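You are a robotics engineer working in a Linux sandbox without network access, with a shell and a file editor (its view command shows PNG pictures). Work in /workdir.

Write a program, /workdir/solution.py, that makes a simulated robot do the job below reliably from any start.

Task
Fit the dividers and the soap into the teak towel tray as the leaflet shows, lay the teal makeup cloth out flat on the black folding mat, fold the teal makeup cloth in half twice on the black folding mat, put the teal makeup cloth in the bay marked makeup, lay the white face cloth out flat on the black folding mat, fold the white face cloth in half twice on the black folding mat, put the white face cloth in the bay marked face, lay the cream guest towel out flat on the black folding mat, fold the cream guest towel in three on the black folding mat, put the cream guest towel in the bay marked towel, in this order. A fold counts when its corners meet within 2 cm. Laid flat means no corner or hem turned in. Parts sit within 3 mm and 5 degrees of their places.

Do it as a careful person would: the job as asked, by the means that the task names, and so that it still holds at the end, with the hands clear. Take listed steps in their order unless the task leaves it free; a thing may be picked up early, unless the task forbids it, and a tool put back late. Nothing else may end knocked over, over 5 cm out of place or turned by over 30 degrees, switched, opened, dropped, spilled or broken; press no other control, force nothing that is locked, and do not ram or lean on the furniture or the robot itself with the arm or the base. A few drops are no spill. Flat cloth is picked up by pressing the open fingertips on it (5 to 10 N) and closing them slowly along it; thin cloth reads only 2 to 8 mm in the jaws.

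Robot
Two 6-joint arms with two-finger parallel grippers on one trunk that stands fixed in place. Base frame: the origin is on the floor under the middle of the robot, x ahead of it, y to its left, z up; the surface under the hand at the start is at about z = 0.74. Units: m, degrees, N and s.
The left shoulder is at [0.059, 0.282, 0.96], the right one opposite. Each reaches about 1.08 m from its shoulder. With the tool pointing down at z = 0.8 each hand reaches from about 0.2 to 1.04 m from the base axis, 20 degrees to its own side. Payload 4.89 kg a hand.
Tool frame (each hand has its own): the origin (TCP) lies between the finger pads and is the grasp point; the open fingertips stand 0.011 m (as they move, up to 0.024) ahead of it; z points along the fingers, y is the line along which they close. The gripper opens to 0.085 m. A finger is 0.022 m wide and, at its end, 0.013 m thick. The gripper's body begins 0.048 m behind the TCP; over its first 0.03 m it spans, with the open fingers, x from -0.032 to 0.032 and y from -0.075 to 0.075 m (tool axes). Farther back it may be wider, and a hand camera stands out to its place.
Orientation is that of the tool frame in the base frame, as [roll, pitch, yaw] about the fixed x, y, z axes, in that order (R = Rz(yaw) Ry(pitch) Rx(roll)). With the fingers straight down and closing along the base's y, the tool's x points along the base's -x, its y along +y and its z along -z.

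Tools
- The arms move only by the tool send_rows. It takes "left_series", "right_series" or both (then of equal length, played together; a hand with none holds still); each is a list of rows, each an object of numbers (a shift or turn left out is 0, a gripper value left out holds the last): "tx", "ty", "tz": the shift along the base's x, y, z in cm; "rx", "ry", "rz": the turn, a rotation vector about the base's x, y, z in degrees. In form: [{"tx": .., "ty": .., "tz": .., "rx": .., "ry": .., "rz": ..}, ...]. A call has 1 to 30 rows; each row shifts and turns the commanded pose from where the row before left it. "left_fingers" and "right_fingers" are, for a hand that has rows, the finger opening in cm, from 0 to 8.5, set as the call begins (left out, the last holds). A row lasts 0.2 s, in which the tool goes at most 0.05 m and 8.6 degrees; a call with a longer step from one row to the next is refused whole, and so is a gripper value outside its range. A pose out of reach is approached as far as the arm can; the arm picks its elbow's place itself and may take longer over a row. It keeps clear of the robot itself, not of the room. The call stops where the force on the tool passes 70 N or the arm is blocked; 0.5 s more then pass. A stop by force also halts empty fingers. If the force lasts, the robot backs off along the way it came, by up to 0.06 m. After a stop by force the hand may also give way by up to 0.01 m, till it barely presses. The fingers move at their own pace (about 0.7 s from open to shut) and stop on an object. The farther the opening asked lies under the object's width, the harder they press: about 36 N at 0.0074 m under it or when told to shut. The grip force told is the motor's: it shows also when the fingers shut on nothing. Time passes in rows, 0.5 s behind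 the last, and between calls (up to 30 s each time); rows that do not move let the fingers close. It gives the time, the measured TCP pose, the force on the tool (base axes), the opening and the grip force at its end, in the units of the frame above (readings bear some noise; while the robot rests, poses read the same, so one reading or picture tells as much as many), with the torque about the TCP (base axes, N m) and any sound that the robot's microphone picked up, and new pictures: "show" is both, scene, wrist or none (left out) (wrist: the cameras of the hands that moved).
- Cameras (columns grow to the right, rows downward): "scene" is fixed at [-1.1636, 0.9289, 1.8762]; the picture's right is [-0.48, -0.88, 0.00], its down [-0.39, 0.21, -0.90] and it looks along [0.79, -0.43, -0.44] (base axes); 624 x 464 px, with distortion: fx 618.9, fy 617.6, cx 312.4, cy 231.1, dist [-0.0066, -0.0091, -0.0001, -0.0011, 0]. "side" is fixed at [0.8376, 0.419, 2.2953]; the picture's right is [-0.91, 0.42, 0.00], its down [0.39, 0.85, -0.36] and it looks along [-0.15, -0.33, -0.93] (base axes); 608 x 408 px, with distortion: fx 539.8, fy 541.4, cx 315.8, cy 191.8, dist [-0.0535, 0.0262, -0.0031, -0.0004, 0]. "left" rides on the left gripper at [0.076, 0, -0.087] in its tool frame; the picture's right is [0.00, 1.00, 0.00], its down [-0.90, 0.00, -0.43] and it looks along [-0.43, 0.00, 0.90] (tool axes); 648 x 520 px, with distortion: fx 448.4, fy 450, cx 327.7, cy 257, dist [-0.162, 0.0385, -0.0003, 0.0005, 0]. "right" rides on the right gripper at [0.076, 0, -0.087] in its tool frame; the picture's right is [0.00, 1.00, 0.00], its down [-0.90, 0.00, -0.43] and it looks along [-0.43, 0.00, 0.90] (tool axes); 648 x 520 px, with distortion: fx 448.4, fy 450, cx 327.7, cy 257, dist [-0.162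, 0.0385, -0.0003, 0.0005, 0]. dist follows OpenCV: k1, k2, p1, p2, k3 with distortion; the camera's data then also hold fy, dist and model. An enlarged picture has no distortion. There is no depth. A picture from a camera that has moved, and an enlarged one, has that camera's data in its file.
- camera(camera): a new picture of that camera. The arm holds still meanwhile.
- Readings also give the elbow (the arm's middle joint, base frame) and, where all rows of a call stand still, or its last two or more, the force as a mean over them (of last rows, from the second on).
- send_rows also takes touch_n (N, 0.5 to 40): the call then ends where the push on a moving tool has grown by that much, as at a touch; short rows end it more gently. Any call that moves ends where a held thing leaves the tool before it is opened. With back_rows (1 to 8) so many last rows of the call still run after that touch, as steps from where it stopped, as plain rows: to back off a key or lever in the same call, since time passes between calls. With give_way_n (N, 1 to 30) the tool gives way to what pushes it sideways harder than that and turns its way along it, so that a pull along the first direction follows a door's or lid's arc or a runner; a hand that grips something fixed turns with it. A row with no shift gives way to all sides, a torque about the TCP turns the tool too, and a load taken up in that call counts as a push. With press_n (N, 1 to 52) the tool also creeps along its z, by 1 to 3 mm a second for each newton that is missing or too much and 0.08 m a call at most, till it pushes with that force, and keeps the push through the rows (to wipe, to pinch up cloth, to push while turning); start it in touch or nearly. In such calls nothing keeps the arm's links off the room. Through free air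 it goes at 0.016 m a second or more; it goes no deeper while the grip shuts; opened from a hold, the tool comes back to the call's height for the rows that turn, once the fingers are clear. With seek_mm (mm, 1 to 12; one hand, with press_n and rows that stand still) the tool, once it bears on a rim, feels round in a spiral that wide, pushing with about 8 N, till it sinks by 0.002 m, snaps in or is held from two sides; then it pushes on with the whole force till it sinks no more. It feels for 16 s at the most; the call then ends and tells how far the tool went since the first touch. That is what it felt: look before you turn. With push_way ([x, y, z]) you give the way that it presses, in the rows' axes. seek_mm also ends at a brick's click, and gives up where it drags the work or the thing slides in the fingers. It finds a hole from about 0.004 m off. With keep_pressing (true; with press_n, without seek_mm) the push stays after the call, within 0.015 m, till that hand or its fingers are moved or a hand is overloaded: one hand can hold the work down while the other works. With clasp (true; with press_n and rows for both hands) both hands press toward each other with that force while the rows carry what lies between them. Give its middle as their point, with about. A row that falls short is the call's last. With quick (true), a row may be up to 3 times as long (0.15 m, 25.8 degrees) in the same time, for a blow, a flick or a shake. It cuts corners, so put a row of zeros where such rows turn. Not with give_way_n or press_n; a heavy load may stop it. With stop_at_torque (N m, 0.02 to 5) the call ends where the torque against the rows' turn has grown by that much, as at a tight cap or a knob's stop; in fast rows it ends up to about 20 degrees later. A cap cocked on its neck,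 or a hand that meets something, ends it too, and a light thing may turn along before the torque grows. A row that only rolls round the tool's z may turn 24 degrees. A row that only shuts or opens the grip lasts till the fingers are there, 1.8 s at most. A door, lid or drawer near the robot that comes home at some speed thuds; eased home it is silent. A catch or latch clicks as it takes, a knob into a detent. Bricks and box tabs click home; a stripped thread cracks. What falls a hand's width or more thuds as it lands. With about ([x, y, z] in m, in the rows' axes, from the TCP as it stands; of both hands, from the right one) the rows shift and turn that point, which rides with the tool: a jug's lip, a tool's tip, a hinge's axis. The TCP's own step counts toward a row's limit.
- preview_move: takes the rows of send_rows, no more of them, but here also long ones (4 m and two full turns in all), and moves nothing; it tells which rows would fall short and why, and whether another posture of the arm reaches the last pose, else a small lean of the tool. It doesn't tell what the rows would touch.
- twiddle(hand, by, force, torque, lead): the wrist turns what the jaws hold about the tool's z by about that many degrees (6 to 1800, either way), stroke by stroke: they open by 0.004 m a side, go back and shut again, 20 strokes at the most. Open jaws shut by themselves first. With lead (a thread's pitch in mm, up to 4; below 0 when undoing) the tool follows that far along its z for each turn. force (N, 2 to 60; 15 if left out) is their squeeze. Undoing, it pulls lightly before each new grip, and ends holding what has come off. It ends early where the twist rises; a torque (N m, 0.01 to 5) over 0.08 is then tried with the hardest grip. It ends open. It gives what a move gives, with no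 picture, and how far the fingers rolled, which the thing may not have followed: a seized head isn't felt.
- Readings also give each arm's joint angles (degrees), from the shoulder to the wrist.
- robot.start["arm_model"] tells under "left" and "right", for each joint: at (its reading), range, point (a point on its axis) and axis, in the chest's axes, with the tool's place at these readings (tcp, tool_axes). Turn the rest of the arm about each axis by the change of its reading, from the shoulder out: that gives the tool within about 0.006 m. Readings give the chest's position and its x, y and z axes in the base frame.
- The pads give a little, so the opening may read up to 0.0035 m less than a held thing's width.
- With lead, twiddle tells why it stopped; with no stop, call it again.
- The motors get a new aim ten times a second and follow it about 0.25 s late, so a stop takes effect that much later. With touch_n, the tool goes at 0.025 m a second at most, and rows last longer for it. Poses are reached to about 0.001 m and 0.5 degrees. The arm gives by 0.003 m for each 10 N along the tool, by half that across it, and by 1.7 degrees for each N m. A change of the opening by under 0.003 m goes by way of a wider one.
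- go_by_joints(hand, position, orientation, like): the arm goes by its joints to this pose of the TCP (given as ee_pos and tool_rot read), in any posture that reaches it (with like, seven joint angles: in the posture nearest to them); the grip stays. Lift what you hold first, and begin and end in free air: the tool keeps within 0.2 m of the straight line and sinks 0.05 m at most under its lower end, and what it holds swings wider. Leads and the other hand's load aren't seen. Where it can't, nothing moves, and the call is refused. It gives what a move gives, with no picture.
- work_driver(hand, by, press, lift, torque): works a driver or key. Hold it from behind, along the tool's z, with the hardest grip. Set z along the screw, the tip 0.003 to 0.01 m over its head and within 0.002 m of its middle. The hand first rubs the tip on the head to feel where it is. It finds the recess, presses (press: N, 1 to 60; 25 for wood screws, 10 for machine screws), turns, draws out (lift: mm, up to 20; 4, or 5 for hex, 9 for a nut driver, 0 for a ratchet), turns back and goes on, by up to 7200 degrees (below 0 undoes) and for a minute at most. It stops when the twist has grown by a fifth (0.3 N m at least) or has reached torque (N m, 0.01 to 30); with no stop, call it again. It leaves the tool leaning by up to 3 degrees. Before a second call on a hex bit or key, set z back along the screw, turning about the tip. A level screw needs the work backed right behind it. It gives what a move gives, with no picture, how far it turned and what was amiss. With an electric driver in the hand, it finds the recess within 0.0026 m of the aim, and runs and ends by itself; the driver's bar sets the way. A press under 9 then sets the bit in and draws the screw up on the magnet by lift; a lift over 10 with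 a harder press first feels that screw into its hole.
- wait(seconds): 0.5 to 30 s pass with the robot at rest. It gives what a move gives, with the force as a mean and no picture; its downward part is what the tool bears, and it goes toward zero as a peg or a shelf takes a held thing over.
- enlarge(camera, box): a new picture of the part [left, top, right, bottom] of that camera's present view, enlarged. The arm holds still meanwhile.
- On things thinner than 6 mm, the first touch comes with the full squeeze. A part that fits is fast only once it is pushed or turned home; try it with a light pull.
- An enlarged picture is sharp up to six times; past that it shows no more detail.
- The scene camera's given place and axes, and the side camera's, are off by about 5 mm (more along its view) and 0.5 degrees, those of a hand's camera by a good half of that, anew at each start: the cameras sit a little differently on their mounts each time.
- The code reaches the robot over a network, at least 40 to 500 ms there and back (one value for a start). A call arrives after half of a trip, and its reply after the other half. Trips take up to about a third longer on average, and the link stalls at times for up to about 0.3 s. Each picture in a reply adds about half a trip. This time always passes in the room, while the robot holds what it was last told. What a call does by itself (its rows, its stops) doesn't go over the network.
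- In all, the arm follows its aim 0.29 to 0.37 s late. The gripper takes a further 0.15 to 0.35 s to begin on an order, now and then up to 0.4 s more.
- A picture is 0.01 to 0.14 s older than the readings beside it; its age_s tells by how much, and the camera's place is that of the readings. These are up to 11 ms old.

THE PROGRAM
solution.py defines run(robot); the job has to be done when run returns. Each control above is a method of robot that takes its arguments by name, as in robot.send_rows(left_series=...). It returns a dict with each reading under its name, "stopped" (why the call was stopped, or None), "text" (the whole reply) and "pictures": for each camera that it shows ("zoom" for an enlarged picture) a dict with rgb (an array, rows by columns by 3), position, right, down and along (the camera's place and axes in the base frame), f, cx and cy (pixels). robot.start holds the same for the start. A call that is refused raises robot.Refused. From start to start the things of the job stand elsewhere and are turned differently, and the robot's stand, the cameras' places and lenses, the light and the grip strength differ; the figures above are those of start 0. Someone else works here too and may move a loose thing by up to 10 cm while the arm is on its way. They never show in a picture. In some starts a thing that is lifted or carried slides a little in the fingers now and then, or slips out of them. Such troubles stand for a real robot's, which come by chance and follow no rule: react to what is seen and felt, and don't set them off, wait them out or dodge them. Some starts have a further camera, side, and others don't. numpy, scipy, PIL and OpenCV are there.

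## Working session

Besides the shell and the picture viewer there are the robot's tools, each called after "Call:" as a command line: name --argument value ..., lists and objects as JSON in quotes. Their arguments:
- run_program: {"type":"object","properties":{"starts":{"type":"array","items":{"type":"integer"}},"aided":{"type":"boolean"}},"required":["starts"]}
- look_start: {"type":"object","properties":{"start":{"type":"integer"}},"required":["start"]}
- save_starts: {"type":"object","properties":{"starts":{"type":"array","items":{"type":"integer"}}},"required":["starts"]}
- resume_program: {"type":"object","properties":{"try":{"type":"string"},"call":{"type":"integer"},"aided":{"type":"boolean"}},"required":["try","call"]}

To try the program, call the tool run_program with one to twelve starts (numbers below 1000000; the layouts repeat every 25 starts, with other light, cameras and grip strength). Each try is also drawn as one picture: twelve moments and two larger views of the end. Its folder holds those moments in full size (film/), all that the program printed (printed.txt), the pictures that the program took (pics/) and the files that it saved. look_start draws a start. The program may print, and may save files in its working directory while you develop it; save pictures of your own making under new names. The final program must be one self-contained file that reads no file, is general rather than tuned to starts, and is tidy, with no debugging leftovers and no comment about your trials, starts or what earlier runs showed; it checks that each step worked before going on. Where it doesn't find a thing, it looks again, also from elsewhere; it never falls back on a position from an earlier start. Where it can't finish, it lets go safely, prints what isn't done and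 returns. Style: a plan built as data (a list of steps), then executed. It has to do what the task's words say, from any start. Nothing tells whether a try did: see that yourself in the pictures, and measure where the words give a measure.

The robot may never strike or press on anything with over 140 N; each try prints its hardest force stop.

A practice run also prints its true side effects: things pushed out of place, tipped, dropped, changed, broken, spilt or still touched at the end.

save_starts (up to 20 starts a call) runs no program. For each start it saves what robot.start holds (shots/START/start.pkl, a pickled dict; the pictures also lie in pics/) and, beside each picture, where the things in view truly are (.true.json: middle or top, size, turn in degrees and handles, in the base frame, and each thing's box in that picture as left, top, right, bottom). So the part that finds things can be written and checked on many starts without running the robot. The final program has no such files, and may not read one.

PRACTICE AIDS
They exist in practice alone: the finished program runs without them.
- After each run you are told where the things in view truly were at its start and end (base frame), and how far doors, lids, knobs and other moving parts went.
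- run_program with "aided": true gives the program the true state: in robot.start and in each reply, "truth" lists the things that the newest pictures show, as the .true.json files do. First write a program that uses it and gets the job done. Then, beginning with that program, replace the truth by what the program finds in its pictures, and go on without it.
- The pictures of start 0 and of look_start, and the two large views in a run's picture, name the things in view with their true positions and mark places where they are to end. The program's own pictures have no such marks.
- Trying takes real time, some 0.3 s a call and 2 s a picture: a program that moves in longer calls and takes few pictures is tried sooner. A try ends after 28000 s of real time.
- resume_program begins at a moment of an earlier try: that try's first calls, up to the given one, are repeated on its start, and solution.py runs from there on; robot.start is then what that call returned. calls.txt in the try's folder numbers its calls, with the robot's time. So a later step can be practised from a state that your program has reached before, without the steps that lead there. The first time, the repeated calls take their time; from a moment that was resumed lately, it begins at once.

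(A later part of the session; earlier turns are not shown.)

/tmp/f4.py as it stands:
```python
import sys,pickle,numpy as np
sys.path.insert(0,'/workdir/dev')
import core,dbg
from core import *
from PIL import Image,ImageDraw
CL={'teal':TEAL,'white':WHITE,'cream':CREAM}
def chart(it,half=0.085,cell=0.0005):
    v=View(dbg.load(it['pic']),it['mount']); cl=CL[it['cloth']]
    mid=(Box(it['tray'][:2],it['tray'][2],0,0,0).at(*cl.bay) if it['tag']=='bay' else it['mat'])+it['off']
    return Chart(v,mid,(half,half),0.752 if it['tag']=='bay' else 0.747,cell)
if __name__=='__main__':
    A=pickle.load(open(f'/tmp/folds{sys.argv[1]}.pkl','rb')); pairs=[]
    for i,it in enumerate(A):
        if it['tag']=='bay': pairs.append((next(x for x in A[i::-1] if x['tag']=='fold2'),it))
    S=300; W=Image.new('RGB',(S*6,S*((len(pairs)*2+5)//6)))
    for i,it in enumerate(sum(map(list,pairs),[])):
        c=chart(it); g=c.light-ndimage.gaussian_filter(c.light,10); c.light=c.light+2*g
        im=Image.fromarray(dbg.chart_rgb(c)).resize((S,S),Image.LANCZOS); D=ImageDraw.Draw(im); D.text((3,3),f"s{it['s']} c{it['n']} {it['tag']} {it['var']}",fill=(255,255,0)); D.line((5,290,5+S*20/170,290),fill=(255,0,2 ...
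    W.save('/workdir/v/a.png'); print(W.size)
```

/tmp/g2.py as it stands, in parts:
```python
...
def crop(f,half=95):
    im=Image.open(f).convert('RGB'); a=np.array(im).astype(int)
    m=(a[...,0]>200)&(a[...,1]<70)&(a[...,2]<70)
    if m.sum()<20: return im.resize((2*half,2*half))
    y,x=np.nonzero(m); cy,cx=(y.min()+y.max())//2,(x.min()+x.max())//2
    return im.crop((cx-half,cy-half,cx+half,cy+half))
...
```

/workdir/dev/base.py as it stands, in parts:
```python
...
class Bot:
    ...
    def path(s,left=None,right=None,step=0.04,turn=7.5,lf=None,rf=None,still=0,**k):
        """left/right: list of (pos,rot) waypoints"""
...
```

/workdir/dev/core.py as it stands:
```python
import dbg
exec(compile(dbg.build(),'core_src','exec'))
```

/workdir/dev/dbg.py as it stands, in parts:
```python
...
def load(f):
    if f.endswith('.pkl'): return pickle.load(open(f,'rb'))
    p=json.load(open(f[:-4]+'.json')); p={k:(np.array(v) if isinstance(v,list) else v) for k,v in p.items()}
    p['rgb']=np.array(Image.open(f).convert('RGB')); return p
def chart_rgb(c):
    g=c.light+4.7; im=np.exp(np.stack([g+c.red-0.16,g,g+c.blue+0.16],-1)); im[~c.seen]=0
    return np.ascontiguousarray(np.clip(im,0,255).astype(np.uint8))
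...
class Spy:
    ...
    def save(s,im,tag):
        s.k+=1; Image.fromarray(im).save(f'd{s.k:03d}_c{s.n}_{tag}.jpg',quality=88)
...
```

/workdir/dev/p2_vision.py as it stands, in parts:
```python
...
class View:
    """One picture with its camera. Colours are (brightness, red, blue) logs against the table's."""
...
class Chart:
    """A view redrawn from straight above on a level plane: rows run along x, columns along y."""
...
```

View /workdir/v/a.png

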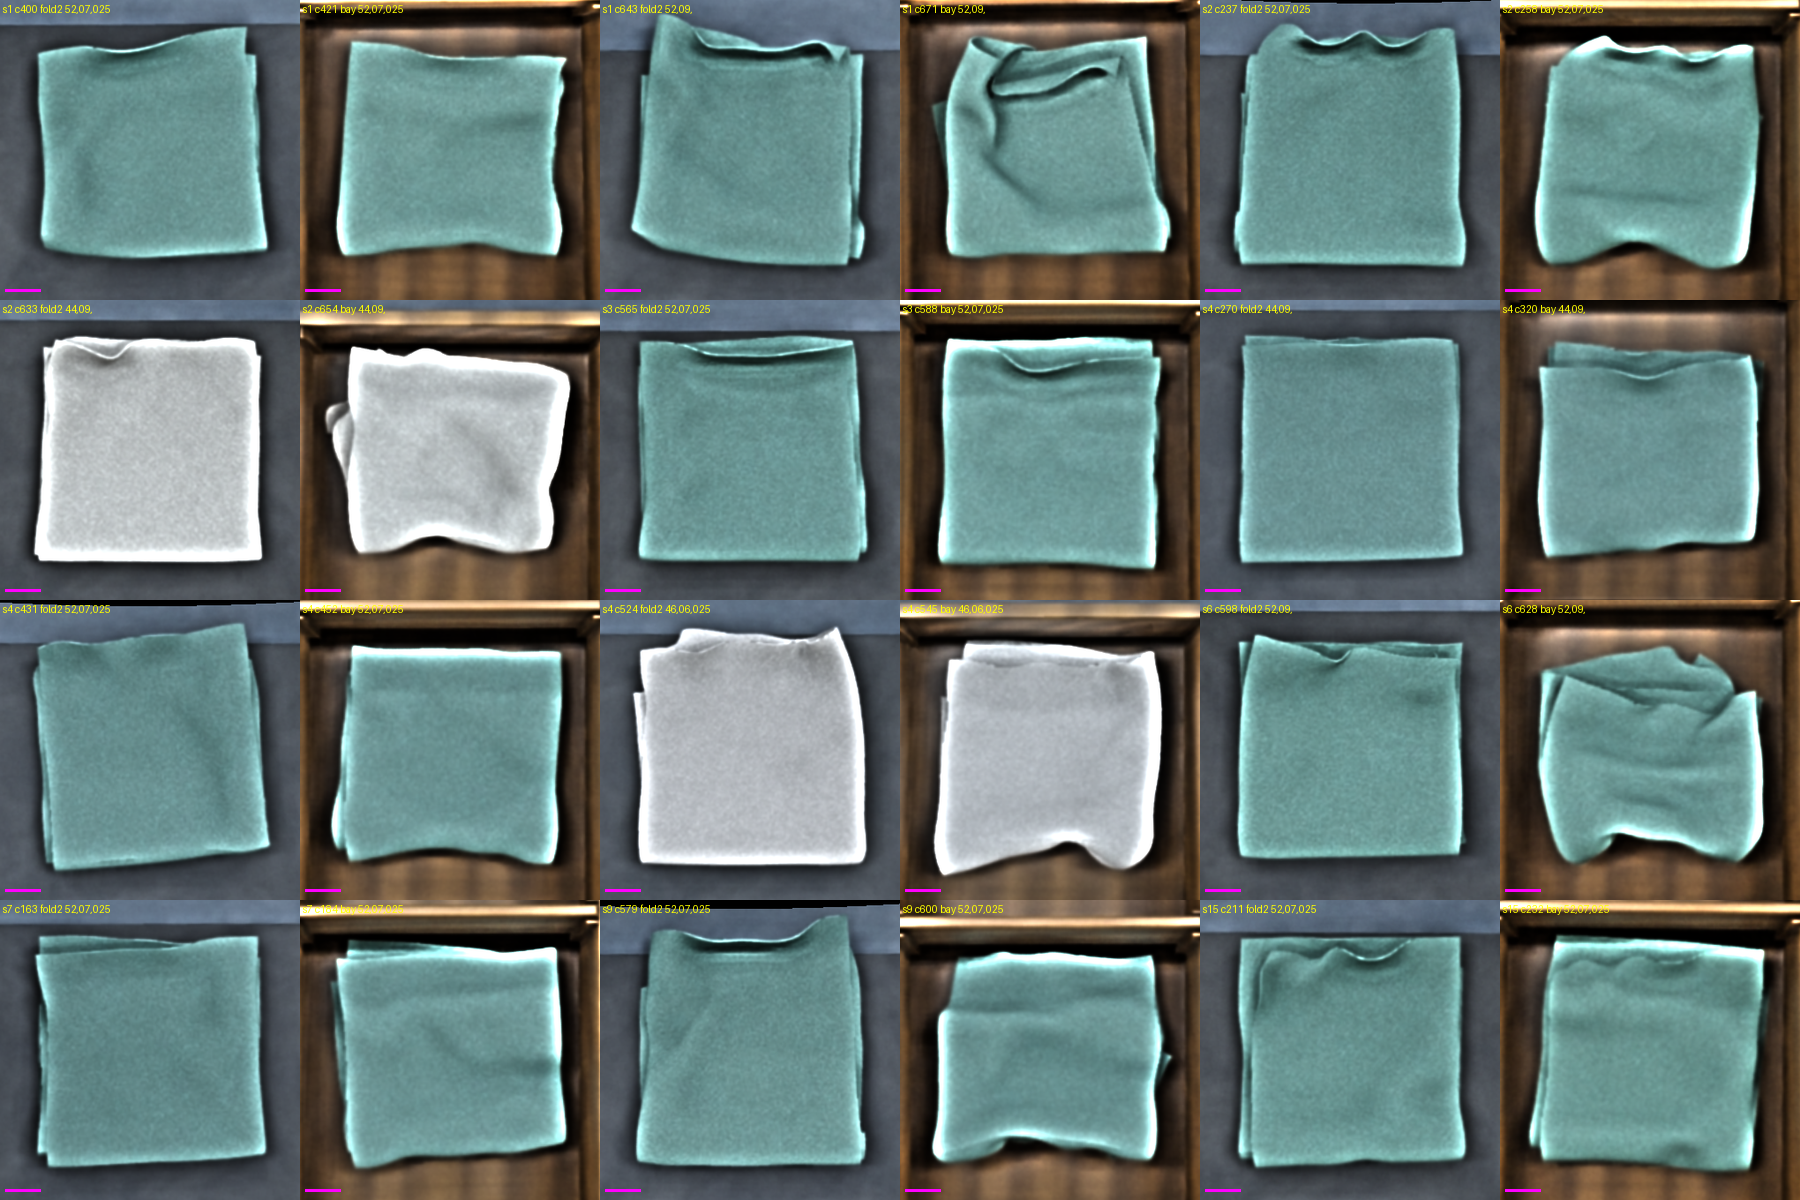

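```bash
cd /workdir; for r in 016 017 018 019 020 021 022; do echo $r $(ls runs/${r}_*/ | grep -o -E '_[A-Za-z0-9]+\.jpg' | sort | uniq -c | tr -s ' \n' ' '); done; ls runs/023_start9/film; grep -n -B1 -A22 'pinched 0.058' runs/023_start9/log.txt | sed -n 26,44p | cut -c1-200;  grep -n -B8 -A1 'pinched 0.058' runs/023_start{9,4,2}/log.txt | cut -c11-170 | grep -v left_f
```

```text
016 40 _after.jpg 21 _drag.jpg 26 _fail.jpg 10 _fold.jpg 1 _g0high28.jpg 1 _g0sweep14.jpg 1 _g1drop14.jpg 1 _g1high14.jpg 2 _g1sweep28.jpg 2 _g2drop28.jpg 1 _g2high14.jpg 1 _g2sweep14.jpg 1 _g3drop14.jpg 1 _g3high28.jpg 45 _part.jpg 6 _stretch.jpg 12 _v.jpg
017 10 _Whang.jpg 25 _Whang3.jpg 25 _Wlaid3.jpg 5 _Wopen.jpg 10 _Zgrip.jpg 25 _Zgrip3.jpg 10 _Zhang.jpg 25 _Zhang3.jpg 25 _Zlaid3.jpg 5 _Zopen.jpg 25 _bay.jpg 67 _drag.jpg 2 _fail.jpg 36 _flat.jpg 14 _fold1.jpg 18 _fold2.jpg 12 _fold3.jpg 68 _heap.jpg 19 _inspect.jpg 120 _part.jpg 30 _pick.jpg 22 _stretch.jpg 77 _whole.jpg
018
019
020 2 _Whang3.jpg 1 _Wopen.jpg 2 _Zbay.jpg 1 _Zgrip.jpg 2 _Zgrip3.jpg 1 _Zhang.jpg 2 _Zhang3.jpg 2 _Zlaid3.jpg 1 _Zopen.jpg 2 _bay.jpg 44 _drag.jpg 3 _fail.jpg 6 _first.jpg 6 _flat.jpg 4 _fold1.jpg 2 _fold2.jpg 7 _fold3.jpg 42 _heap.jpg 6 _inspect.jpg 35 _part.jpg 2 _pick.jpg 16 _stretch.jpg 164 _whole.jpg
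021 4 _Whang3.jpg 2 _Wopen.jpg 4 _Zbay.jpg 4 _Zgrip.jpg 5 _Zgrip3.jpg 4 _Zhang.jpg 4 _Zhang3.jpg 4 _Zlaid3.jpg 2 _Zopen.jpg 4 _bay.jpg 50 _drag.jpg 21 _fail.jpg 4 _first.jpg 5 _flat.jpg 6 _fold1.jpg 6 _fold2.jpg 7 _fold3.jpg 14221 _heap.jpg 9 _inspect.jpg 35 _iron.jpg 2 _leaflet.jpg 88 _part.jpg 5 _pick.jpg 15 _stretch.jpg 88 _whole.jpg
022 13 _Zbay.jpg 40 _Zfolded.jpg 13 _bay.jpg 40 _drag.jpg 29 _fail.jpg 3 _fetch.jpg 49 _flat.jpg 119 _fold1.jpg 47 _fold2.jpg 75 _heap.jpg 40 _inspect.jpg 141 _part.jpg 20 _pick.jpg 12 _stretch.jpg 220 _whole.jpg
00_0s.png
01_41s.png
02_80s.png
03_106s.png
04_167s.png
05_242s.png
06_338s.png
07_485s.png
08_670s.png
09_790s.png
10_933s.png
11_1070s.png
412-# closed [('right', 0.0038, 23.3)]
413:# pinched 0.058 [('right', 0.0038, 23.3, 3)]
414-292 t=599.4 (8) 8  R [0.5442,0.0585,0.9208] [180,0,-88] F[0.2,-0.8,-0.8] w0.0033 g40.0 
415-293 t=602.5 (9) 12  R [0.583,-0.2239,0.9245] [-180,0,-90] F[0.4,-0.2,-0.7] w0.0033 g39.9 
416-294 t=606.1 (12) 14  R [0.6176,-0.2209,0.7811] [180,0,-90] F[-1.3,-1.1,3.2] w0.0033 g39.5 
417-295 t=607.6 (5) 1 {'right_fingers': 3.4} R [0.6163,-0.2209,0.7789] [180,0,-90] F[0.2,-0.6,-0.1] w0.0335 g0.0 
418-296 t=608.8 (3) 2  R [0.6153,-0.2223,0.8523] [180,0,-90] F[1.0,0.0,-0.3] w0.0335 g0.0 
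419-297 t=612.8 (2) 12 {'right_fingers': 8.5} L [0.4448,0.5003,1.046] [-180,0,120] F[-0.1,0.1,0.0] w0.0851 g0.0 R [0.6301,-0.2225,1.0047] [-180,-14,-180] F[-0.1,0.7,0.5] w0.0851 g0.0 
420-298 camera {'camera': 'right'}
421-# BAY [112.361 130.274 102.087 122.19 ] [14.806 10.157  3.022  2.928] [ 4.992 10.751  4.494  8.101] 0.011704699910719625 [ 1.188 -2.279]
422-# P 613 s, done: put the white face cloth in its bay (sides 112, 130, 102, 122 mm)
423-# CLOTH cream guest towel
424-299 t=617.0 (2) 8 {'left_fingers': 8.5} L [0.7629,0.4111,1.1385] [180,-12,180] F[0.3,-0.4,-0.5] w0.0851 g0.0 R [0.4469,-0.3386,1.0421] [180,0,-120] F[-1.0,0.8,0.2] w0.0851 g0.0 
425-300 camera {'camera': 'left'}
426-301 t=619.2 (1) 4 {'left_fingers': 8.5} L [0.7905,0.2829,1.2289] [-176,3,-180] F[0.4,0.1,-0.2] w0.0851 g0.0 R [0.4469,-0.3387,1.0421] [180,0,-120] F[0.5,-0.6,-0.1] w0.0851 g0.1 
427-302 camera {'camera': 'left'}
428-# STATE None 0.293 [155.891 176.308  99.561 249.56 ] [233.401 251.46 ] [ 8.036 44.176  7.769 55.932] [42.459  8.509  1.815 40.679] [265.333 147.546] [148.319 143.676 116.049 106.681]
429-# drag_out [0.89  0.119]
430-303 t=624.4 (3) 13 {'left_fingers': 5.0} L [0.8946,0.1575,0.8259] [180,0,83] F[-0.7,-0.7,-0.1] w0.0501 g0.2 R [0.4468,-0.3388,1.0421] [180,0,-120] F[-0.6,0.5,0.7] w0.0851 g0.1 
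tart9/log.txt-232-158 t=319.3 (3) 11 {'right_fingers': 5.8} L [0.4453,0.4975,1.0411] [180,0,120] F[0.4,0.6,0.3] w0.085 g0.0 R [0.6184,0.0637,0.828] [177,0,-90] 
tart9/log.txt-233-159 t=320.6 (1) 3  R [0.6196,0.0621,0.7725] [177,0,-90] F[-0.6,-0.1,0.6] w0.0588 g0.0 
tart9/log.txt-234-160 t=322.2 (3) 4 {'press_n': 7} R [0.619,0.062,0.7638] [177,0,-90] F[-0.7,-0.8,7.3] w0.0588 g1.1 
tart9/log.txt-235-161 t=323.7 (6) 4 {'right_fingers': np.float64(4.23), 'press_n': 7} R [0.6129,0.0622,0.7667] [177,0,-90] F[4.2,0.6,8.2] w0.0414 g2.3 
tart9/log.txt-236-162 t=325.2 (6) 4 {'right_fingers': np.float64(2.67), 'press_n': 7} R [0.605,0.062,0.7685] [177,0,-90] F[3.2,0.4,7.7] w0.0271 g1.6 
tart9/log.txt-237-163 t=326.8 (5) 4 {'right_fingers': np.float64(1.1), 'press_n': 7} R [0.5973,0.0623,0.7703] [177,0,-90] F[3.6,-1.7,7.7] w0.0099 g8.2 
tart9/log.txt-238-164 t=328.7 (6) 4 {'right_fingers': 0, 'press_n': 7} R [0.5959,0.062,0.7707] [177,0,-90] F[0.8,-2.0,8.5] w0.0068 g28.3 
tart9/log.txt-239-# closed [('right', 0.0068, 28.3)]
tart9/log.txt:240:# pinched 0.058 [('right', 0.0068, 28.3, 3)]
tart9/log.txt-241-165 t=331.1 (11) 8  R [0.5502,0.0629,0.9254] [180,0,-90] F[-0.5,-0.3,-0.4] w0.0068 g27.6 

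tart9/log.txt-405-285 t=586.8 (2) 11 {'right_fingers': 5.8} L [0.4458,0.5001,1.0468] [-180,0,120] F[0.8,0.3,0.1] w0.0851 g0.1 R [0.6138,0.058,0.8277] [177,0,-88
tart9/log.txt-406-286 t=589.0 (2) 3  R [0.6098,0.0618,0.7721] [177,0,-88] F[-0.3,-0.2,0.2] w0.0579 g0.0 
tart9/log.txt-407-287 t=590.5 (3) 4 {'press_n': 7} R [0.6098,0.0617,0.7641] [177,0,-88] F[-1.5,-1.5,8.9] w0.059 g1.7 
tart9/log.txt-408-288 t=592.0 (4) 4 {'right_fingers': np.float64(4.23), 'press_n': 7} R [0.6038,0.0615,0.7667] [177,0,-88] F[4.2,0.2,8.1] w0.0418 g1.7 
tart9/log.txt-409-289 t=593.6 (4) 4 {'right_fingers': np.float64(2.67), 'press_n': 7} R [0.5958,0.0617,0.7685] [177,0,-88] F[2.5,-0.2,7.6] w0.0272 g1.4 
tart9/log.txt-410-290 t=595.1 (5) 4 {'right_fingers': np.float64(1.1), 'press_n': 7} R [0.5883,0.0619,0.7706] [177,0,-88] F[4.2,1.2,7.2] w0.0092 g6.8 
tart9/log.txt-411-291 t=597.1 (6) 4 {'right_fingers': 0, 'press_n': 7} R [0.5873,0.0615,0.7708] [177,0,-88] F[2.5,0.5,7.6] w0.0038 g23.3 
tart9/log.txt-412-# closed [('right', 0.0038, 23.3)]
tart9/log.txt:413:# pinched 0.058 [('right', 0.0038, 23.3, 3)]
tart9/log.txt-414-292 t=599.4 (8) 8  R [0.5442,0.0585,0.9208] [180,0,-88] F[0.2,-0.8,-0.8] w0.0033 g40.0 

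tart9/log.txt-659-463 t=1036.6 (2) 12 {'right_fingers': 5.8} L [0.4434,0.4995,1.0451] [-180,0,120] F[-0.4,0.6,-0.6] w0.0205 g0.2 R [0.5649,-0.0374,0.8268] [-177
tart9/log.txt-660-464 t=1038.0 (1) 3  R [0.5664,-0.0369,0.7739] [-177,0,-89] F[-0.4,0.0,0.0] w0.0585 g0.1 
tart9/log.txt-661-465 t=1039.5 (3) 4 {'press_n': 7} R [0.567,-0.0366,0.7642] [-177,0,-89] F[0.8,0.1,2.4] w0.0585 g0.0 
tart9/log.txt-662-466 t=1041.1 (4) 4 {'right_fingers': np.float64(4.23), 'press_n': 7} R [0.5732,-0.0361,0.7663] [-177,0,-89] F[-5.0,1.1,8.2] w0.0431 g2.7 
tart9/log.txt-663-467 t=1043.5 (6) 4 {'right_fingers': np.float64(2.67), 'press_n': 7} R [0.5839,-0.0365,0.7681] [-176,0,-89] F[0.9,-0.4,9.4] w0.0249 g3.2 
tart9/log.txt-664-468 t=1046.0 (7) 4 {'right_fingers': np.float64(1.1), 'press_n': 7} R [0.5906,-0.0363,0.7695] [-177,0,-90] F[-2.6,0.1,6.4] w0.0123 g3.5 
tart9/log.txt-665-469 t=1047.7 (5) 4 {'right_fingers': 0, 'press_n': 7} R [0.59,-0.0365,0.7711] [-177,0,-90] F[-6.2,1.4,7.6] w0.0068 g34.9 
tart9/log.txt-666-# closed [('right', 0.0068, 34.9)]
tart9/log.txt:667:# pinched 0.058 [('right', 0.0068, 34.9, 3)]
tart9/log.txt-668-470 t=1051.2 (13) 14  R [0.6948,-0.0343,1.0508] [-180,0,-89] F[-0.3,0.5,-0.4] w0.005 g27.4 

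tart4/log.txt-294-207 t=482.4 (3) 12 {'right_fingers': 5.8} L [0.4442,0.3887,1.0426] [180,0,120] F[0.0,0.4,-0.1] w0.0205 g0.1 R [0.6184,-0.0315,0.8275] [177,0,-
tart4/log.txt-295-208 t=484.0 (1) 3  R [0.6174,-0.0297,0.7724] [177,0,-90] F[-0.2,0.2,-0.2] w0.0586 g0.0 
tart4/log.txt-296-209 t=485.8 (4) 4 {'press_n': 7} R [0.6171,-0.0296,0.764] [177,0,-90] F[-1.0,-1.2,5.9] w0.0586 g0.5 
tart4/log.txt-297-210 t=487.5 (6) 4 {'right_fingers': np.float64(4.23), 'press_n': 7} R [0.6111,-0.0294,0.7668] [177,0,-90] F[4.2,-0.3,11.0] w0.0404 g2.7 
tart4/log.txt-298-211 t=489.3 (5) 4 {'right_fingers': np.float64(2.67), 'press_n': 7} R [0.6027,-0.0295,0.7688] [177,0,-90] F[2.5,0.0,6.5] w0.024 g0.6 
tart4/log.txt-299-212 t=491.8 (10) 4 {'right_fingers': np.float64(1.1), 'press_n': 7} R [0.5954,-0.0299,0.7697] [177,0,-89] F[2.3,0.5,7.2] w0.0103 g6.3 
tart4/log.txt-300-213 t=494.5 (10) 4 {'right_fingers': 0, 'press_n': 7} R [0.5946,-0.0288,0.7698] [177,0,-90] F[1.0,1.1,6.3] w0.0039 g38.8 
tart4/log.txt-301-# closed [('right', 0.0039, 38.8)]
tart4/log.txt:302:# pinched 0.058 [('right', 0.0039, 38.8, 3)]
tart4/log.txt-303-214 t=497.1 (9) 8  R [0.5497,-0.0324,0.9226] [180,0,-90] F[-1.2,0.4,0.0] w0.0035 g38.8 

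tart4/log.txt-431-307 t=729.1 (2) 12 {'right_fingers': 5.8} L [0.4453,0.3905,1.0439] [180,0,120] F[0.2,0.0,-0.5] w0.0202 g0.1 R [0.6167,-0.0296,0.8278] [177,0,-
tart4/log.txt-432-308 t=730.6 (2) 3  R [0.6142,-0.0302,0.7707] [177,0,-89] F[-0.5,-0.5,-0.1] w0.0585 g0.1 
tart4/log.txt-433-309 t=732.4 (4) 4 {'press_n': 7} R [0.6139,-0.03,0.7639] [177,0,-89] F[0.2,-2.1,8.1] w0.0588 g1.6 
tart4/log.txt-434-310 t=734.2 (6) 4 {'right_fingers': np.float64(4.23), 'press_n': 7} R [0.6073,-0.0302,0.7667] [177,0,-89] F[2.8,0.7,8.1] w0.0411 g1.5 
tart4/log.txt-435-311 t=736.0 (5) 4 {'right_fingers': np.float64(2.67), 'press_n': 7} R [0.5986,-0.0302,0.7687] [177,0,-89] F[1.8,-0.7,8.1] w0.0245 g0.4 
tart4/log.txt-436-312 t=737.8 (5) 4 {'right_fingers': np.float64(1.1), 'press_n': 7} R [0.5917,-0.0303,0.7698] [177,0,-89] F[4.0,1.5,6.5] w0.0099 g10.5 
tart4/log.txt-437-313 t=740.0 (8) 4 {'right_fingers': 0, 'press_n': 7} R [0.5918,-0.03,0.7698] [177,0,-89] F[4.0,-0.9,5.9] w0.0074 g29.9 
tart4/log.txt-438-# closed [('right', 0.0074, 29.9)]
tart4/log.txt:439:# pinched 0.058 [('right', 0.0074, 29.9, 3)]
tart4/log.txt-440-314 t=742.5 (9) 8  R [0.5444,-0.0301,0.9205] [180,0,-89] F[-1.0,0.1,-0.2] w0.0072 g27.6 

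tart4/log.txt-632-450 t=1092.7 (3) 13 {'right_fingers': 5.8} L [0.4476,0.4682,1.0461] [180,0,120] F[0.1,-0.7,-0.3] w0.0853 g0.0 R [0.5431,0.045,0.8274] [-177,0,
tart4/log.txt-633-451 t=1095.1 (2) 3  R [0.541,0.0509,0.7727] [-177,0,-93] F[0.1,0.4,0.4] w0.0586 g0.0 
tart4/log.txt-634-452 t=1096.9 (3) 4 {'press_n': 7} R [0.5413,0.0511,0.7639] [-177,0,-93] F[0.6,-1.0,4.0] w0.0586 g0.5 
tart4/log.txt-635-453 t=1098.7 (6) 4 {'right_fingers': np.float64(4.23), 'press_n': 7} R [0.5474,0.0513,0.7666] [-178,0,-93] F[-7.3,-0.6,8.5] w0.0416 g3.5 
tart4/log.txt-636-454 t=1101.1 (7) 4 {'right_fingers': np.float64(2.67), 'press_n': 7} R [0.5569,0.0509,0.7682] [-177,0,-93] F[-2.0,-0.8,8.4] w0.0251 g0.9 
tart4/log.txt-637-455 t=1102.9 (6) 4 {'right_fingers': np.float64(1.1), 'press_n': 7} R [0.5631,0.0506,0.7708] [-177,0,-93] F[-6.5,-2.4,11.8] w0.0121 g12.9 
tart4/log.txt-638-456 t=1109.5 (17) 4 {'right_fingers': 0, 'press_n': 7} R [0.5643,0.0507,0.7704] [-177,0,-93] F[-4.0,-1.6,7.8] w0.0066 g18.0 
tart4/log.txt-639-# closed [('right', 0.0066, 18.0)]
tart4/log.txt:640:# pinched 0.058 [('right', 0.0066, 18.0, 3)]
tart4/log.txt-641-457 t=1113.1 (12) 13  R [0.6715,0.042,1.0479] [-180,0,-93] F[0.6,0.0,0.3] w0.0066 g17.7 

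tart2/log.txt-343-241 t=495.3 (3) 12 {'right_fingers': 5.8} L [0.4446,0.2585,1.0439] [-180,0,120] F[-0.9,0.8,0.0] w0.0204 g0.0 R [0.6207,-0.1619,0.8259] [177,0,
tart2/log.txt-344-242 t=496.7 (1) 3  R [0.6192,-0.1621,0.7717] [177,0,-90] F[0.3,0.0,-0.2] w0.0585 g0.0 
tart2/log.txt-345-243 t=498.4 (3) 4 {'press_n': 7} R [0.6192,-0.162,0.7639] [177,0,-90] F[-0.7,-0.7,7.0] w0.0587 g1.1 
tart2/log.txt-346-244 t=500.0 (4) 4 {'right_fingers': np.float64(4.23), 'press_n': 7} R [0.6128,-0.1619,0.7666] [177,0,-90] F[2.1,-0.6,5.6] w0.0432 g1.5 
tart2/log.txt-347-245 t=501.6 (5) 4 {'right_fingers': np.float64(2.67), 'press_n': 7} R [0.6047,-0.1618,0.7689] [177,0,-90] F[2.0,0.6,8.0] w0.026 g1.7 
tart2/log.txt-348-246 t=503.8 (7) 4 {'right_fingers': np.float64(1.1), 'press_n': 7} R [0.597,-0.1616,0.7699] [178,0,-90] F[2.4,-0.3,6.7] w0.0112 g3.8 
tart2/log.txt-349-247 t=505.8 (5) 4 {'right_fingers': 0, 'press_n': 7} R [0.5965,-0.162,0.77] [177,0,-90] F[2.4,1.5,5.9] w0.0081 g25.7 
tart2/log.txt-350-# closed [('right', 0.0081, 25.7)]
tart2/log.txt:351:# pinched 0.058 [('right', 0.0081, 25.7, 3)]
tart2/log.txt-352-248 t=508.1 (8) 8  R [0.5478,-0.1618,0.9259] [-180,0,-90] F[0.3,-0.3,0.4] w0.0078 g25.2 

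tart2/log.txt-585-418 t=876.4 (3) 4 {'press_n': 7} R [0.6153,-0.1624,0.7637] [177,0,-91] F[-0.5,-0.1,4.1] w0.0584 g0.3 
tart2/log.txt-586-419 t=878.0 (5) 4 {'right_fingers': np.float64(4.23), 'press_n': 7} R [0.608,-0.1624,0.7666] [177,0,-91] F[1.4,-1.7,6.8] w0.0431 g1.2 
tart2/log.txt-587-420 t=880.2 (8) 4 {'right_fingers': np.float64(2.67), 'press_n': 7} R [0.6011,-0.1624,0.769] [177,0,-91] F[3.0,0.6,8.2] w0.026 g2.4 
tart2/log.txt-588-421 t=882.4 (9) 4 {'right_fingers': np.float64(1.1), 'press_n': 7} R [0.5924,-0.1624,0.77] [178,0,-91] F[3.0,-0.7,6.7] w0.0101 g0.3 
tart2/log.txt-589-422 t=888.8 (22) 4 {'right_fingers': 0, 'press_n': 7} R [0.5927,-0.1625,0.7701] [177,0,-91] F[3.1,-1.6,5.6] w0.0035 g13.4 
tart2/log.txt-590-# closed [('right', 0.0035, 13.4)]
tart2/log.txt-591-423 t=890.4 (5) 1 {'right_fingers': 0.4} R [0.5913,-0.1623,0.7714] [177,0,-91] F[1.5,0.5,0.6] w0.004 g2.9 
tart2/log.txt-592-424 t=891.8 (4) 1 {'right_fingers': 0} R [0.5915,-0.1624,0.7715] [177,0,-91] F[-0.2,-0.3,1.0] w0.0031 g35.2 
tart2/log.txt:593:# pinched 0.058 [('right', 0.0031, 35.2, 3)]
tart2/log.txt-594-425 t=894.1 (8) 8  R [0.5451,-0.1599,0.9298] [-180,0,-91] F[0.1,-0.3,0.1] w0.0031 g35.1 

tart2/log.txt-815-577 t=1270.3 (2) 12 {'right_fingers': 5.8} L [0.4454,0.3213,1.0437] [180,0,120] F[-0.6,-0.7,0.6] w0.0205 g0.0 R [0.7359,-0.1023,0.8276] [177,0
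tart2/log.txt-816-578 t=1271.7 (1) 3  R [0.7328,-0.0984,0.771] [177,0,-89] F[1.0,0.8,-0.4] w0.0582 g0.0 
tart2/log.txt-817-579 t=1273.2 (4) 4 {'press_n': 7} R [0.733,-0.098,0.7635] [178,0,-89] F[-1.0,-1.0,7.6] w0.0591 g2.2 
tart2/log.txt-818-580 t=1274.8 (6) 4 {'right_fingers': np.float64(4.23), 'press_n': 7} R [0.727,-0.0983,0.7662] [178,0,-89] F[5.0,0.0,8.2] w0.0438 g2.8 
tart2/log.txt-819-581 t=1277.0 (5) 4 {'right_fingers': np.float64(2.67), 'press_n': 7} R [0.7177,-0.0986,0.7677] [177,0,-89] F[1.3,-1.6,7.5] w0.0266 g0.9 
tart2/log.txt-820-582 t=1279.2 (7) 4 {'right_fingers': np.float64(1.1), 'press_n': 7} R [0.7113,-0.0988,0.7693] [178,0,-89] F[5.4,-1.5,8.5] w0.0126 g4.9 
tart2/log.txt-821-583 t=1281.2 (6) 4 {'right_fingers': 0, 'press_n': 7} R [0.7108,-0.0985,0.7694] [178,0,-89] F[4.3,-0.4,6.2] w0.0036 g29.8 
tart2/log.txt-822-# closed [('right', 0.0036, 29.8)]
tart2/log.txt:823:# pinched 0.058 [('right', 0.0036, 29.8, 3)]
tart2/log.txt-824-584 t=1284.6 (10) 13  R [0.6023,-0.1013,1.0491] [179,0,-89] F[-0.3,0.7,-0.5] w0.0036 g29.5 
```

```bash
cd /workdir; cat > /tmp/g5.py <<'E'
import sys,pickle,numpy as np
sys.path[:0]=['/workdir/dev','/tmp']
import core,dbg
from core import *
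from PIL import Image,ImageDraw
from f4 import CL
A=pickle.load(open(f'/tmp/folds{sys.argv[1]}.pkl','rb')); rows=[]
for i,it in enumerate(A):
    if it['kind']=='BAY' and it['cloth']=='cream': rows.append([next(x for x in A[i::-1] if x['tag']=='fold3'),it])
def chart(it):
    v=View(dbg.load(it['pic']),it['mount']); cl=CL[it['cloth']]
    mid=(Box(it['tray'][:2],it['tray'][2],0,0,0).at(*cl.bay) if it['tag']=='bay' else it['mat'])+it['off']
    return Chart(v,mid,(0.15,0.085),0.752 if it['tag']=='bay' else 0.747,0.0005)
w,h=230,406; W=Image.new('RGB',(w*8,h*((len(rows)*2+7)//8)))
for i,it in enumerate(sum(rows,[])):
    c=chart(it); g=c.light-ndimage.gaussian_filter(c.light,10); c.light=c.light+2*g
    im=Image.fromarray(dbg.chart_rgb(c)).resize((w,h),Image.LANCZOS); D=ImageDraw.Draw(im); D.text((3,3),f"s{it['s']} c{it['n']} {it['tag']} y{it['mat'][1]:.2f}",fill=(255,255,0)); D.line((5,h-8,5+w*20/170,h-8),fill=(255,0,255),width=3); W.paste(im,(i%8*w,i//8*h))
W.save('/workdir/v/a.png'); print(W.size)
E
python /tmp/g5.py 023; grep -n -E 'STATE|# P|pinched|# mend' runs/023_start15/log.txt | sed -n 22,36p | cut -c1-150
```

```text
(1840, 1218)
241:# pinched 0.034 [('left', 0.0016, 43.9, 2), ('right', 0.0006, 43.8, 2)]
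247:# pinched 0.044000000000000004 [('right', 0.0029, 44.0, 2)]
255:# STATE whole 0.953 [245.185 248.2   243.068 237.679] [342.962 345.767] [3.295 3.891 2.738 5.994] [1.173 7.971 6.108 6.371] [-12.206  30.874] [ 98
264:# pinched 0.034 [('left', 0.0011, 44.0, 2), ('right', 0.0021, 43.7, 2)]
272:# pinched 0.044000000000000004 [('left', 0.0023, 43.8, 2)]
280:# STATE whole 0.954 [246.412 248.941 243.271 236.98 ] [346.677 343.063] [2.454 2.675 1.556 4.006] [ 8.134  4.854 11.346  0.355] [-7.912 40.586] [1
283:# mend False [ 0.512 -0.202] [0. 0.]
293:# STATE mend 0.955 [246.778 248.602 242.805 237.229] [346.679 342.932] [2.434 2.371 2.197 3.982] [8.167 4.757 5.788 0.658] [-8.232 41.009] [147.85
302:# pinched 0.034 [('left', 0.0022, 44.1, 2), ('right', 0.0018, 43.7, 2)]
310:# STATE whole 0.905 [224.72  241.222 238.373 247.479] [344.144 328.764] [ 2.055 16.334 14.988  3.284] [ 6.747  1.753 24.378  3.227] [-21.574  38.3
318:# pinched 0.034 [('left', 0.002, 44.2, 1), ('right', 0.0018, 43.6, 2)]
320:# P    stopped in row 5 (right hand): the held thing left the tool; the commanded pose is now the measured one
327:# STATE whole 0.706 [143.125 248.599 220.909 244.506] [289.948 317.195] [1.507 4.441 5.79  4.858] [ 2.303  4.429 18.673  4.499] [-43.156  48.634] 
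335:# pinched 0.034 [('left', 0.0026, 44.1, 2), ('right', 0.0023, 43.8, 2)]
337:# P    stopped in row 6 (right hand): the held thing left the tool; the commanded pose is now the measured one
```

View /workdir/v/a.png

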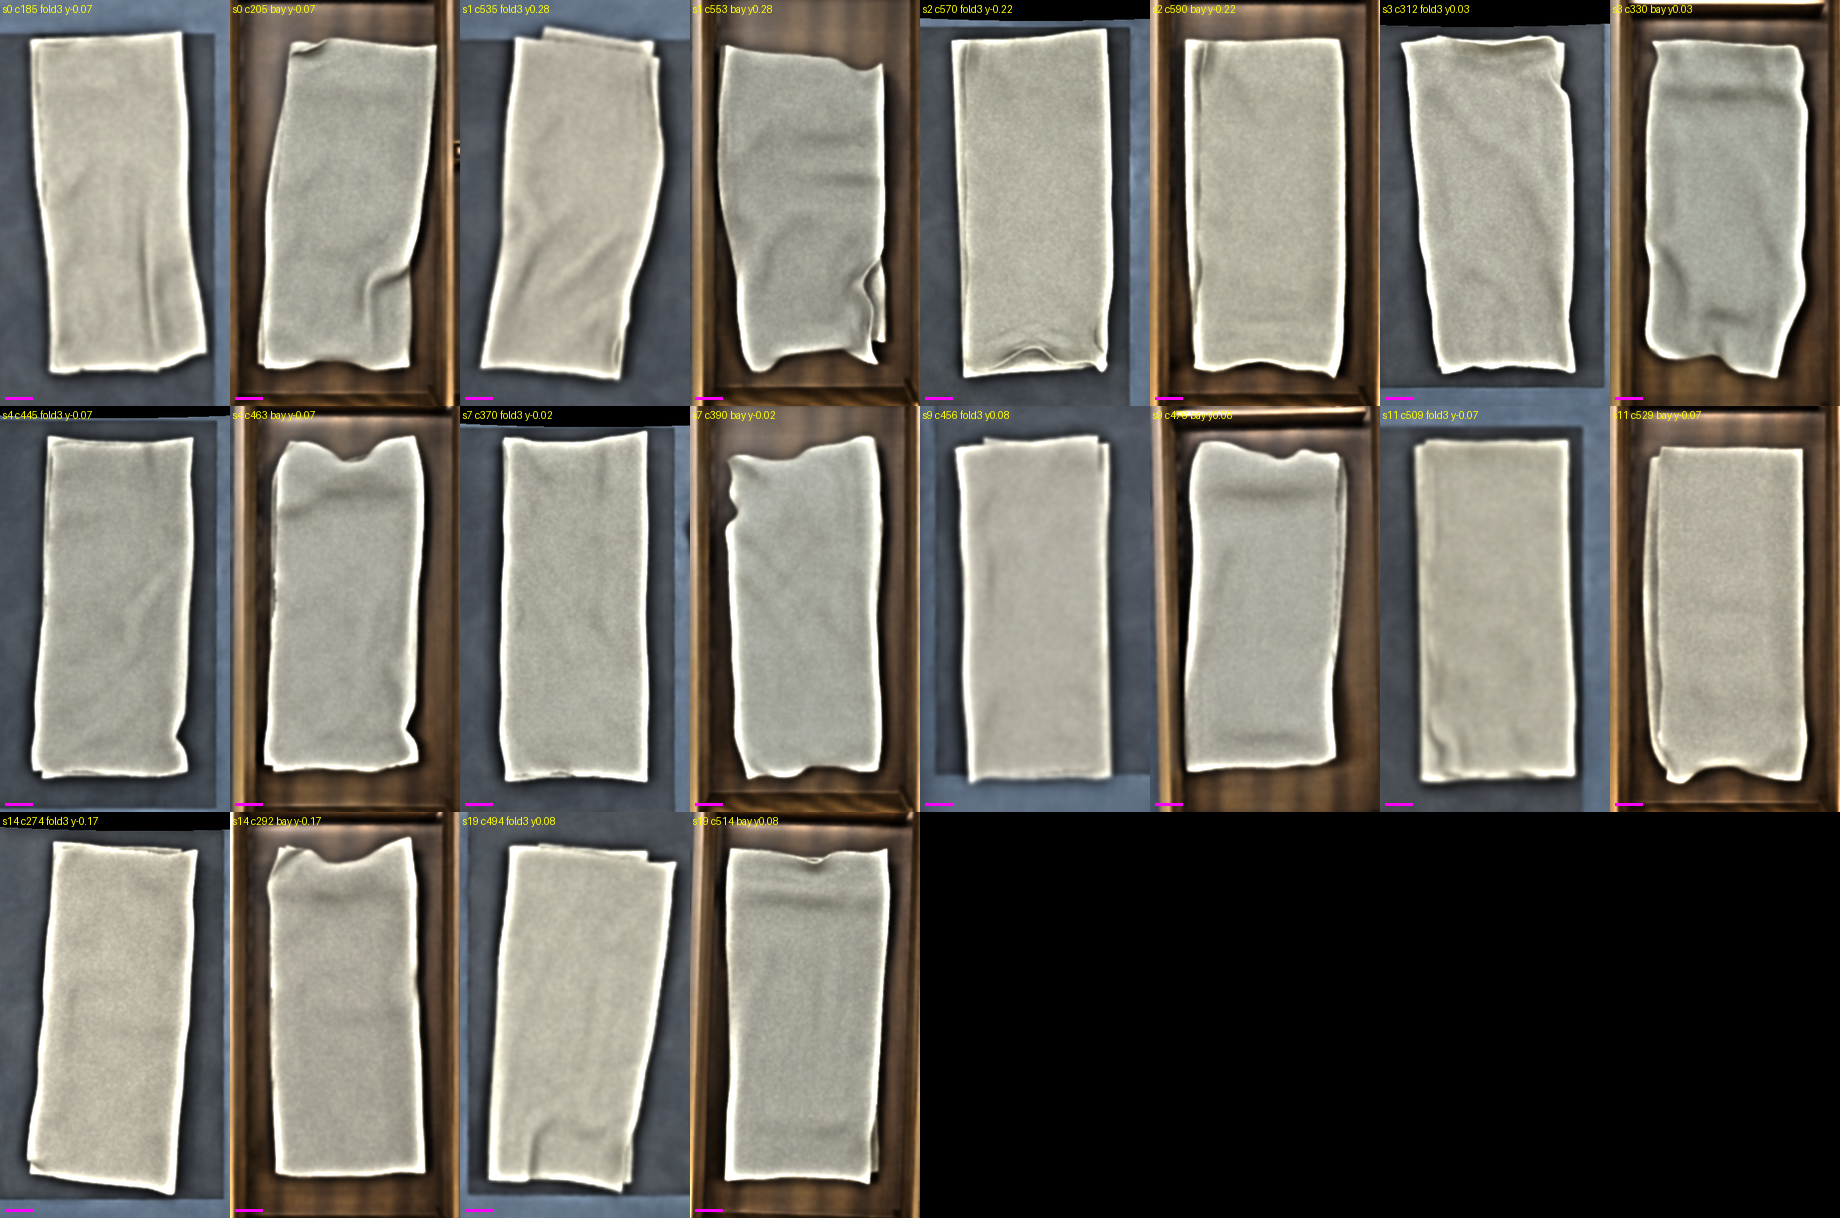

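```bash
cd /workdir; python - <<'E'
import re,glob
for d in sorted(glob.glob('runs/02[0-3]_*')):
    L=open(d+'/log.txt').read().split('\n'); st=None; prev=None
    for i,l in enumerate(L):
        if l.startswith('# calibrated'): m=l.split(']')[0][14:]
        if l.startswith('# STATE'): st=l
        if l.startswith('# pinched'): pin=l
        if l.startswith('# FOLDED') and st:
            a=[float(x) for x in l.split('[')[1].split(']')[0].split()]
            if a[0]>200: print(d[5:],m,[round(x) for x in a],'flat',[round(float(x)) for x in st.split('[')[1].split(']')[0].split()],re.sub(r"[\[\]\(\)',]|ight|eft","",pin[16:]))
            st=None
E
sed -n 294,321p runs/023_start15/log.txt | cut -c1-230; grep -l -c "can't be lifted\|fetch" runs/022*/log.txt; grep -c 'left the tool' runs/022*/log.txt
```

```text
023_start0  0.596 -0.07  [248, 117, 249, 107] flat [250, 327, 241, 313] l 0.0025 35.8 0 r 0.0023 36.3 0
023_start1 0.645 0.278 [252, 121, 253, 100] flat [241, 315, 246, 314] l 0.0024 34.8 4 r 0.0027 34.9 4
023_start11  0.495 -0.07  [249, 111, 252, 116] flat [246, 327, 248, 324] l 0.0022 25.0 0 r 0.0025 28.9 0
023_start14  0.695 -0.17  [255, 108, 248, 109] flat [240, 323, 244, 326] l 0.0024 31.4 2 r 0.0024 30.9 4
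023_start19 0.646 0.08  [247, 130, 251, 105] flat [243, 317, 249, 325] l 0.002 43.6 0 r 0.0019 43.9 0
023_start2  0.645 -0.219 [250, 118, 247, 110] flat [239, 326, 239, 319] l 0.0023 35.3 2 r 0.0025 34.7 4
023_start3 0.595 0.03  [244, 126, 245, 102] flat [244, 319, 237, 326] l 0.0019 28.7 2 r 0.0024 28.9 2
023_start4  0.646 -0.07  [248, 109, 249, 110] flat [248, 329, 243, 320] l 0.0073 29.5 0 r 0.0026 38.7 2
023_start7  0.546 -0.021 [254, 105, 248, 110] flat [242, 323, 241, 322] l 0.0021 39.7 2 r 0.0021 39.6 4
023_start9 0.645 0.08  [254, 110, 250, 106] flat [238, 313, 249, 322] l 0.0024 39.8 2 r 0.0024 34.9 4
# TURNED [ True False False False] 0.011
# plan False True
# spread [0.762 0.038] [0.516 0.046] 0.246 0.25 178 {'right': 0, 'left': -180} [-1. -0.] [1, 1, 1, 1, 1, 1]
206 t=428.0 (5) 23 {'left_fingers': 3.4, 'right_fingers': 3.4} L [0.5385,0.0309,0.8275] [-179,0,178] F[0.3,0.1,-0.7] w0.0346 g0.0 R [0.7488,0.0239,0.8265] [178,0,-2] F[-0.1,0.8,0.2] w0.0339 g0.0 
207 t=429.4 (2) 3  L [0.54,0.0319,0.7706] [-178,0,178] F[0.2,-0.3,-0.1] w0.0346 g0.0 R [0.7513,0.025,0.7726] [178,0,-2] F[0.1,0.4,-0.7] w0.0339 g0.1 
208 t=431.0 (3) 4 {'press_n': 7} L [0.5396,0.0317,0.7669] [-178,0,178] F[-1.4,0.9,8.7] w0.0346 g0.5 R [0.7511,0.0254,0.7669] [178,0,-2] F[-2.4,-0.6,10.4] w0.0344 g2.0 
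209 t=433.4 (6) 4 {'left_fingers': 0, 'right_fingers': 0, 'press_n': 7} L [0.5402,0.0299,0.7683] [-178,0,178] F[0.2,-4.5,7.4] w0.0022 g44.1 R [0.7506,0.0245,0.7683] [179,0,-2] F[-2.3,-0.8,6.0] w0.0018 g43.7 
# closed [('left', 0.0022, 44.1), ('right', 0.0018, 43.7)]
# pinched 0.034 [('left', 0.0022, 44.1, 2), ('right', 0.0018, 43.7, 2)]
210 t=438.0 (14) 19  L [0.8272,0.0317,1.0242] [178,1,90] F[0.3,-1.4,0.4] w0.0021 g44.0 R [0.8297,-0.1781,1.0238] [180,0,-90] F[0.3,1.7,-0.2] w0.0018 g43.8 
211 t=441.5 (8) 13  L [0.5593,0.0318,0.7767] [-180,0,90] F[0.1,-2.8,0.6] w0.0021 g44.0 R [0.5582,-0.1759,0.7785] [-180,0,-90] F[-1.4,1.6,8.2] w0.0018 g44.2 
212 t=444.6 (7) 1 {'left_fingers': 5.0, 'right_fingers': 5.0} L [0.5601,0.0329,0.7771] [-180,0,90] F[1.1,-0.9,0.1] w0.05 g0.0 R [0.5569,-0.1755,0.7803] [-180,0,-90] F[-0.2,-1.0,-0.1] w0.0502 g0.0 
213 t=446.8 (6) 7  L [0.4937,0.0309,0.7708] [-180,0,90] F[1.1,0.5,0.3] w0.05 g0.1 R [0.4972,-0.1784,0.7675] [180,0,-90] F[-0.5,-1.2,-0.2] w0.0511 g0.4 
214 t=448.0 (2) 2  L [0.4933,0.0303,0.8394] [180,0,90] F[0.0,0.2,-0.2] w0.05 g0.1 R [0.4942,-0.1771,0.8424] [180,0,-90] F[-0.5,-0.4,0.1] w0.0503 g0.1 
215 t=451.2 (2) 12 {'right_fingers': 8.5} L [0.446,0.3002,1.0459] [-180,0,120] F[0.8,0.0,0.5] w0.05 g0.2 R [0.695,-0.1206,1.1354] [-180,-15,180] F[-0.3,-0.3,0.1] w0.0852 g0.1 
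216 camera {'camera': 'right'}
# STATE whole 0.905 [224.72  241.222 238.373 247.479] [344.144 328.764] [ 2.055 16.334 14.988  3.284] [ 6.747  1.753 24.378  3.227] [-21.574  38.35 ] [134.694  91.789 146.968 118.512]
# plan False True
# spread [ 0.727 -0.213] [0.748 0.033] 0.247 0.25 85 {'right': 0, 'left': -180} [-1. -0.] [1, 1, 1, 1, 1, 1]
217 t=455.0 (2) 11 {'left_fingers': 3.4, 'right_fingers': 3.4} L [0.731,0.0106,0.828] [-178,0,86] F[0.8,0.0,0.8] w0.0339 g0.2 R [0.7158,-0.187,0.8275] [178,0,-94] F[-0.3,0.3,-1.0] w0.0336 g0.1 
218 t=456.4 (1) 3  L [0.7341,0.0108,0.7712] [-178,0,85] F[0.7,1.4,0.2] w0.0339 g0.0 R [0.7169,-0.1893,0.7712] [178,0,-94] F[-0.6,-1.0,-0.4] w0.0336 g0.2 
219 t=458.0 (3) 4 {'press_n': 7} L [0.7344,0.0107,0.7666] [-178,0,85] F[-0.4,0.6,8.7] w0.0344 g2.4 R [0.7173,-0.1892,0.7668] [178,0,-94] F[-3.2,-0.3,8.5] w0.034 g1.7 
220 t=460.2 (6) 4 {'left_fingers': 0, 'right_fingers': 0, 'press_n': 7} L [0.7332,0.0101,0.7684] [-178,0,85] F[-4.4,-0.4,6.7] w0.002 g44.2 R [0.7172,-0.1892,0.7684] [178,0,-94] F[-0.3,2.6,8.3] w0.0018 g43.6 
# closed [('left', 0.002, 44.2), ('right', 0.0018, 43.6)]
# pinched 0.034 [('left', 0.002, 44.2, 1), ('right', 0.0018, 43.6, 2)]
221 t=461.6 (4) 13  L [0.691,0.0077,0.8592] [-179,1,86] F[4.1,-0.4,-5.5] w0.0021 g43.7 R [0.6747,-0.1843,0.8631] [180,0,-95] F[4.7,-2.2,-5.7] w0.0 g34.5 stopped in row 5 (right hand): the held thing left the tool; the commanded po
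# P    stopped in row 5 (right hand): the held thing left the tool; the commanded pose is now the measured one
222 t=463.6 (4) 6  L [0.6502,-0.0263,0.8129] [179,0,85] F[-0.4,0.1,-1.0] w0.0021 g44.2 R [0.6338,-0.2157,0.8111] [-179,0,-95] F[-0.6,0.0,-0.6] w0.0 g35.2 
runs/022_start1/log.txt
runs/022_start14/log.txt
runs/022_start4/log.txt
runs/022_start0/log.txt:52
runs/022_start1/log.txt:0
runs/022_start11/log.txt:2
runs/022_start14/log.txt:0
runs/022_start15/log.txt:2
runs/022_start19/log.txt:0
runs/022_start2/log.txt:1
runs/022_start3/log.txt:0
runs/022_start4/log.txt:3
runs/022_start6/log.txt:0
runs/022_start7/log.txt:0
runs/022_start9/log.txt:2
```

```bash
cd /workdir; python - <<'E'
import glob
from PIL import Image,ImageDraw
fs=[f for f in sorted(glob.glob('runs/023_start15/d*.jpg')) if 'corner' not in f][-14:-2]
W=Image.new('RGB',(4*450,3*400))
for i,f in enumerate(fs):
    t=Image.open(f).crop((135,40,585,440)); ImageDraw.Draw(t).text((3,3),f.split('/')[-1],fill='yellow'); W.paste(t,(i%4*450,i//4*400))
W.resize((1500,1000)).save('v/a.png')
E
```

```text
(no output)
```

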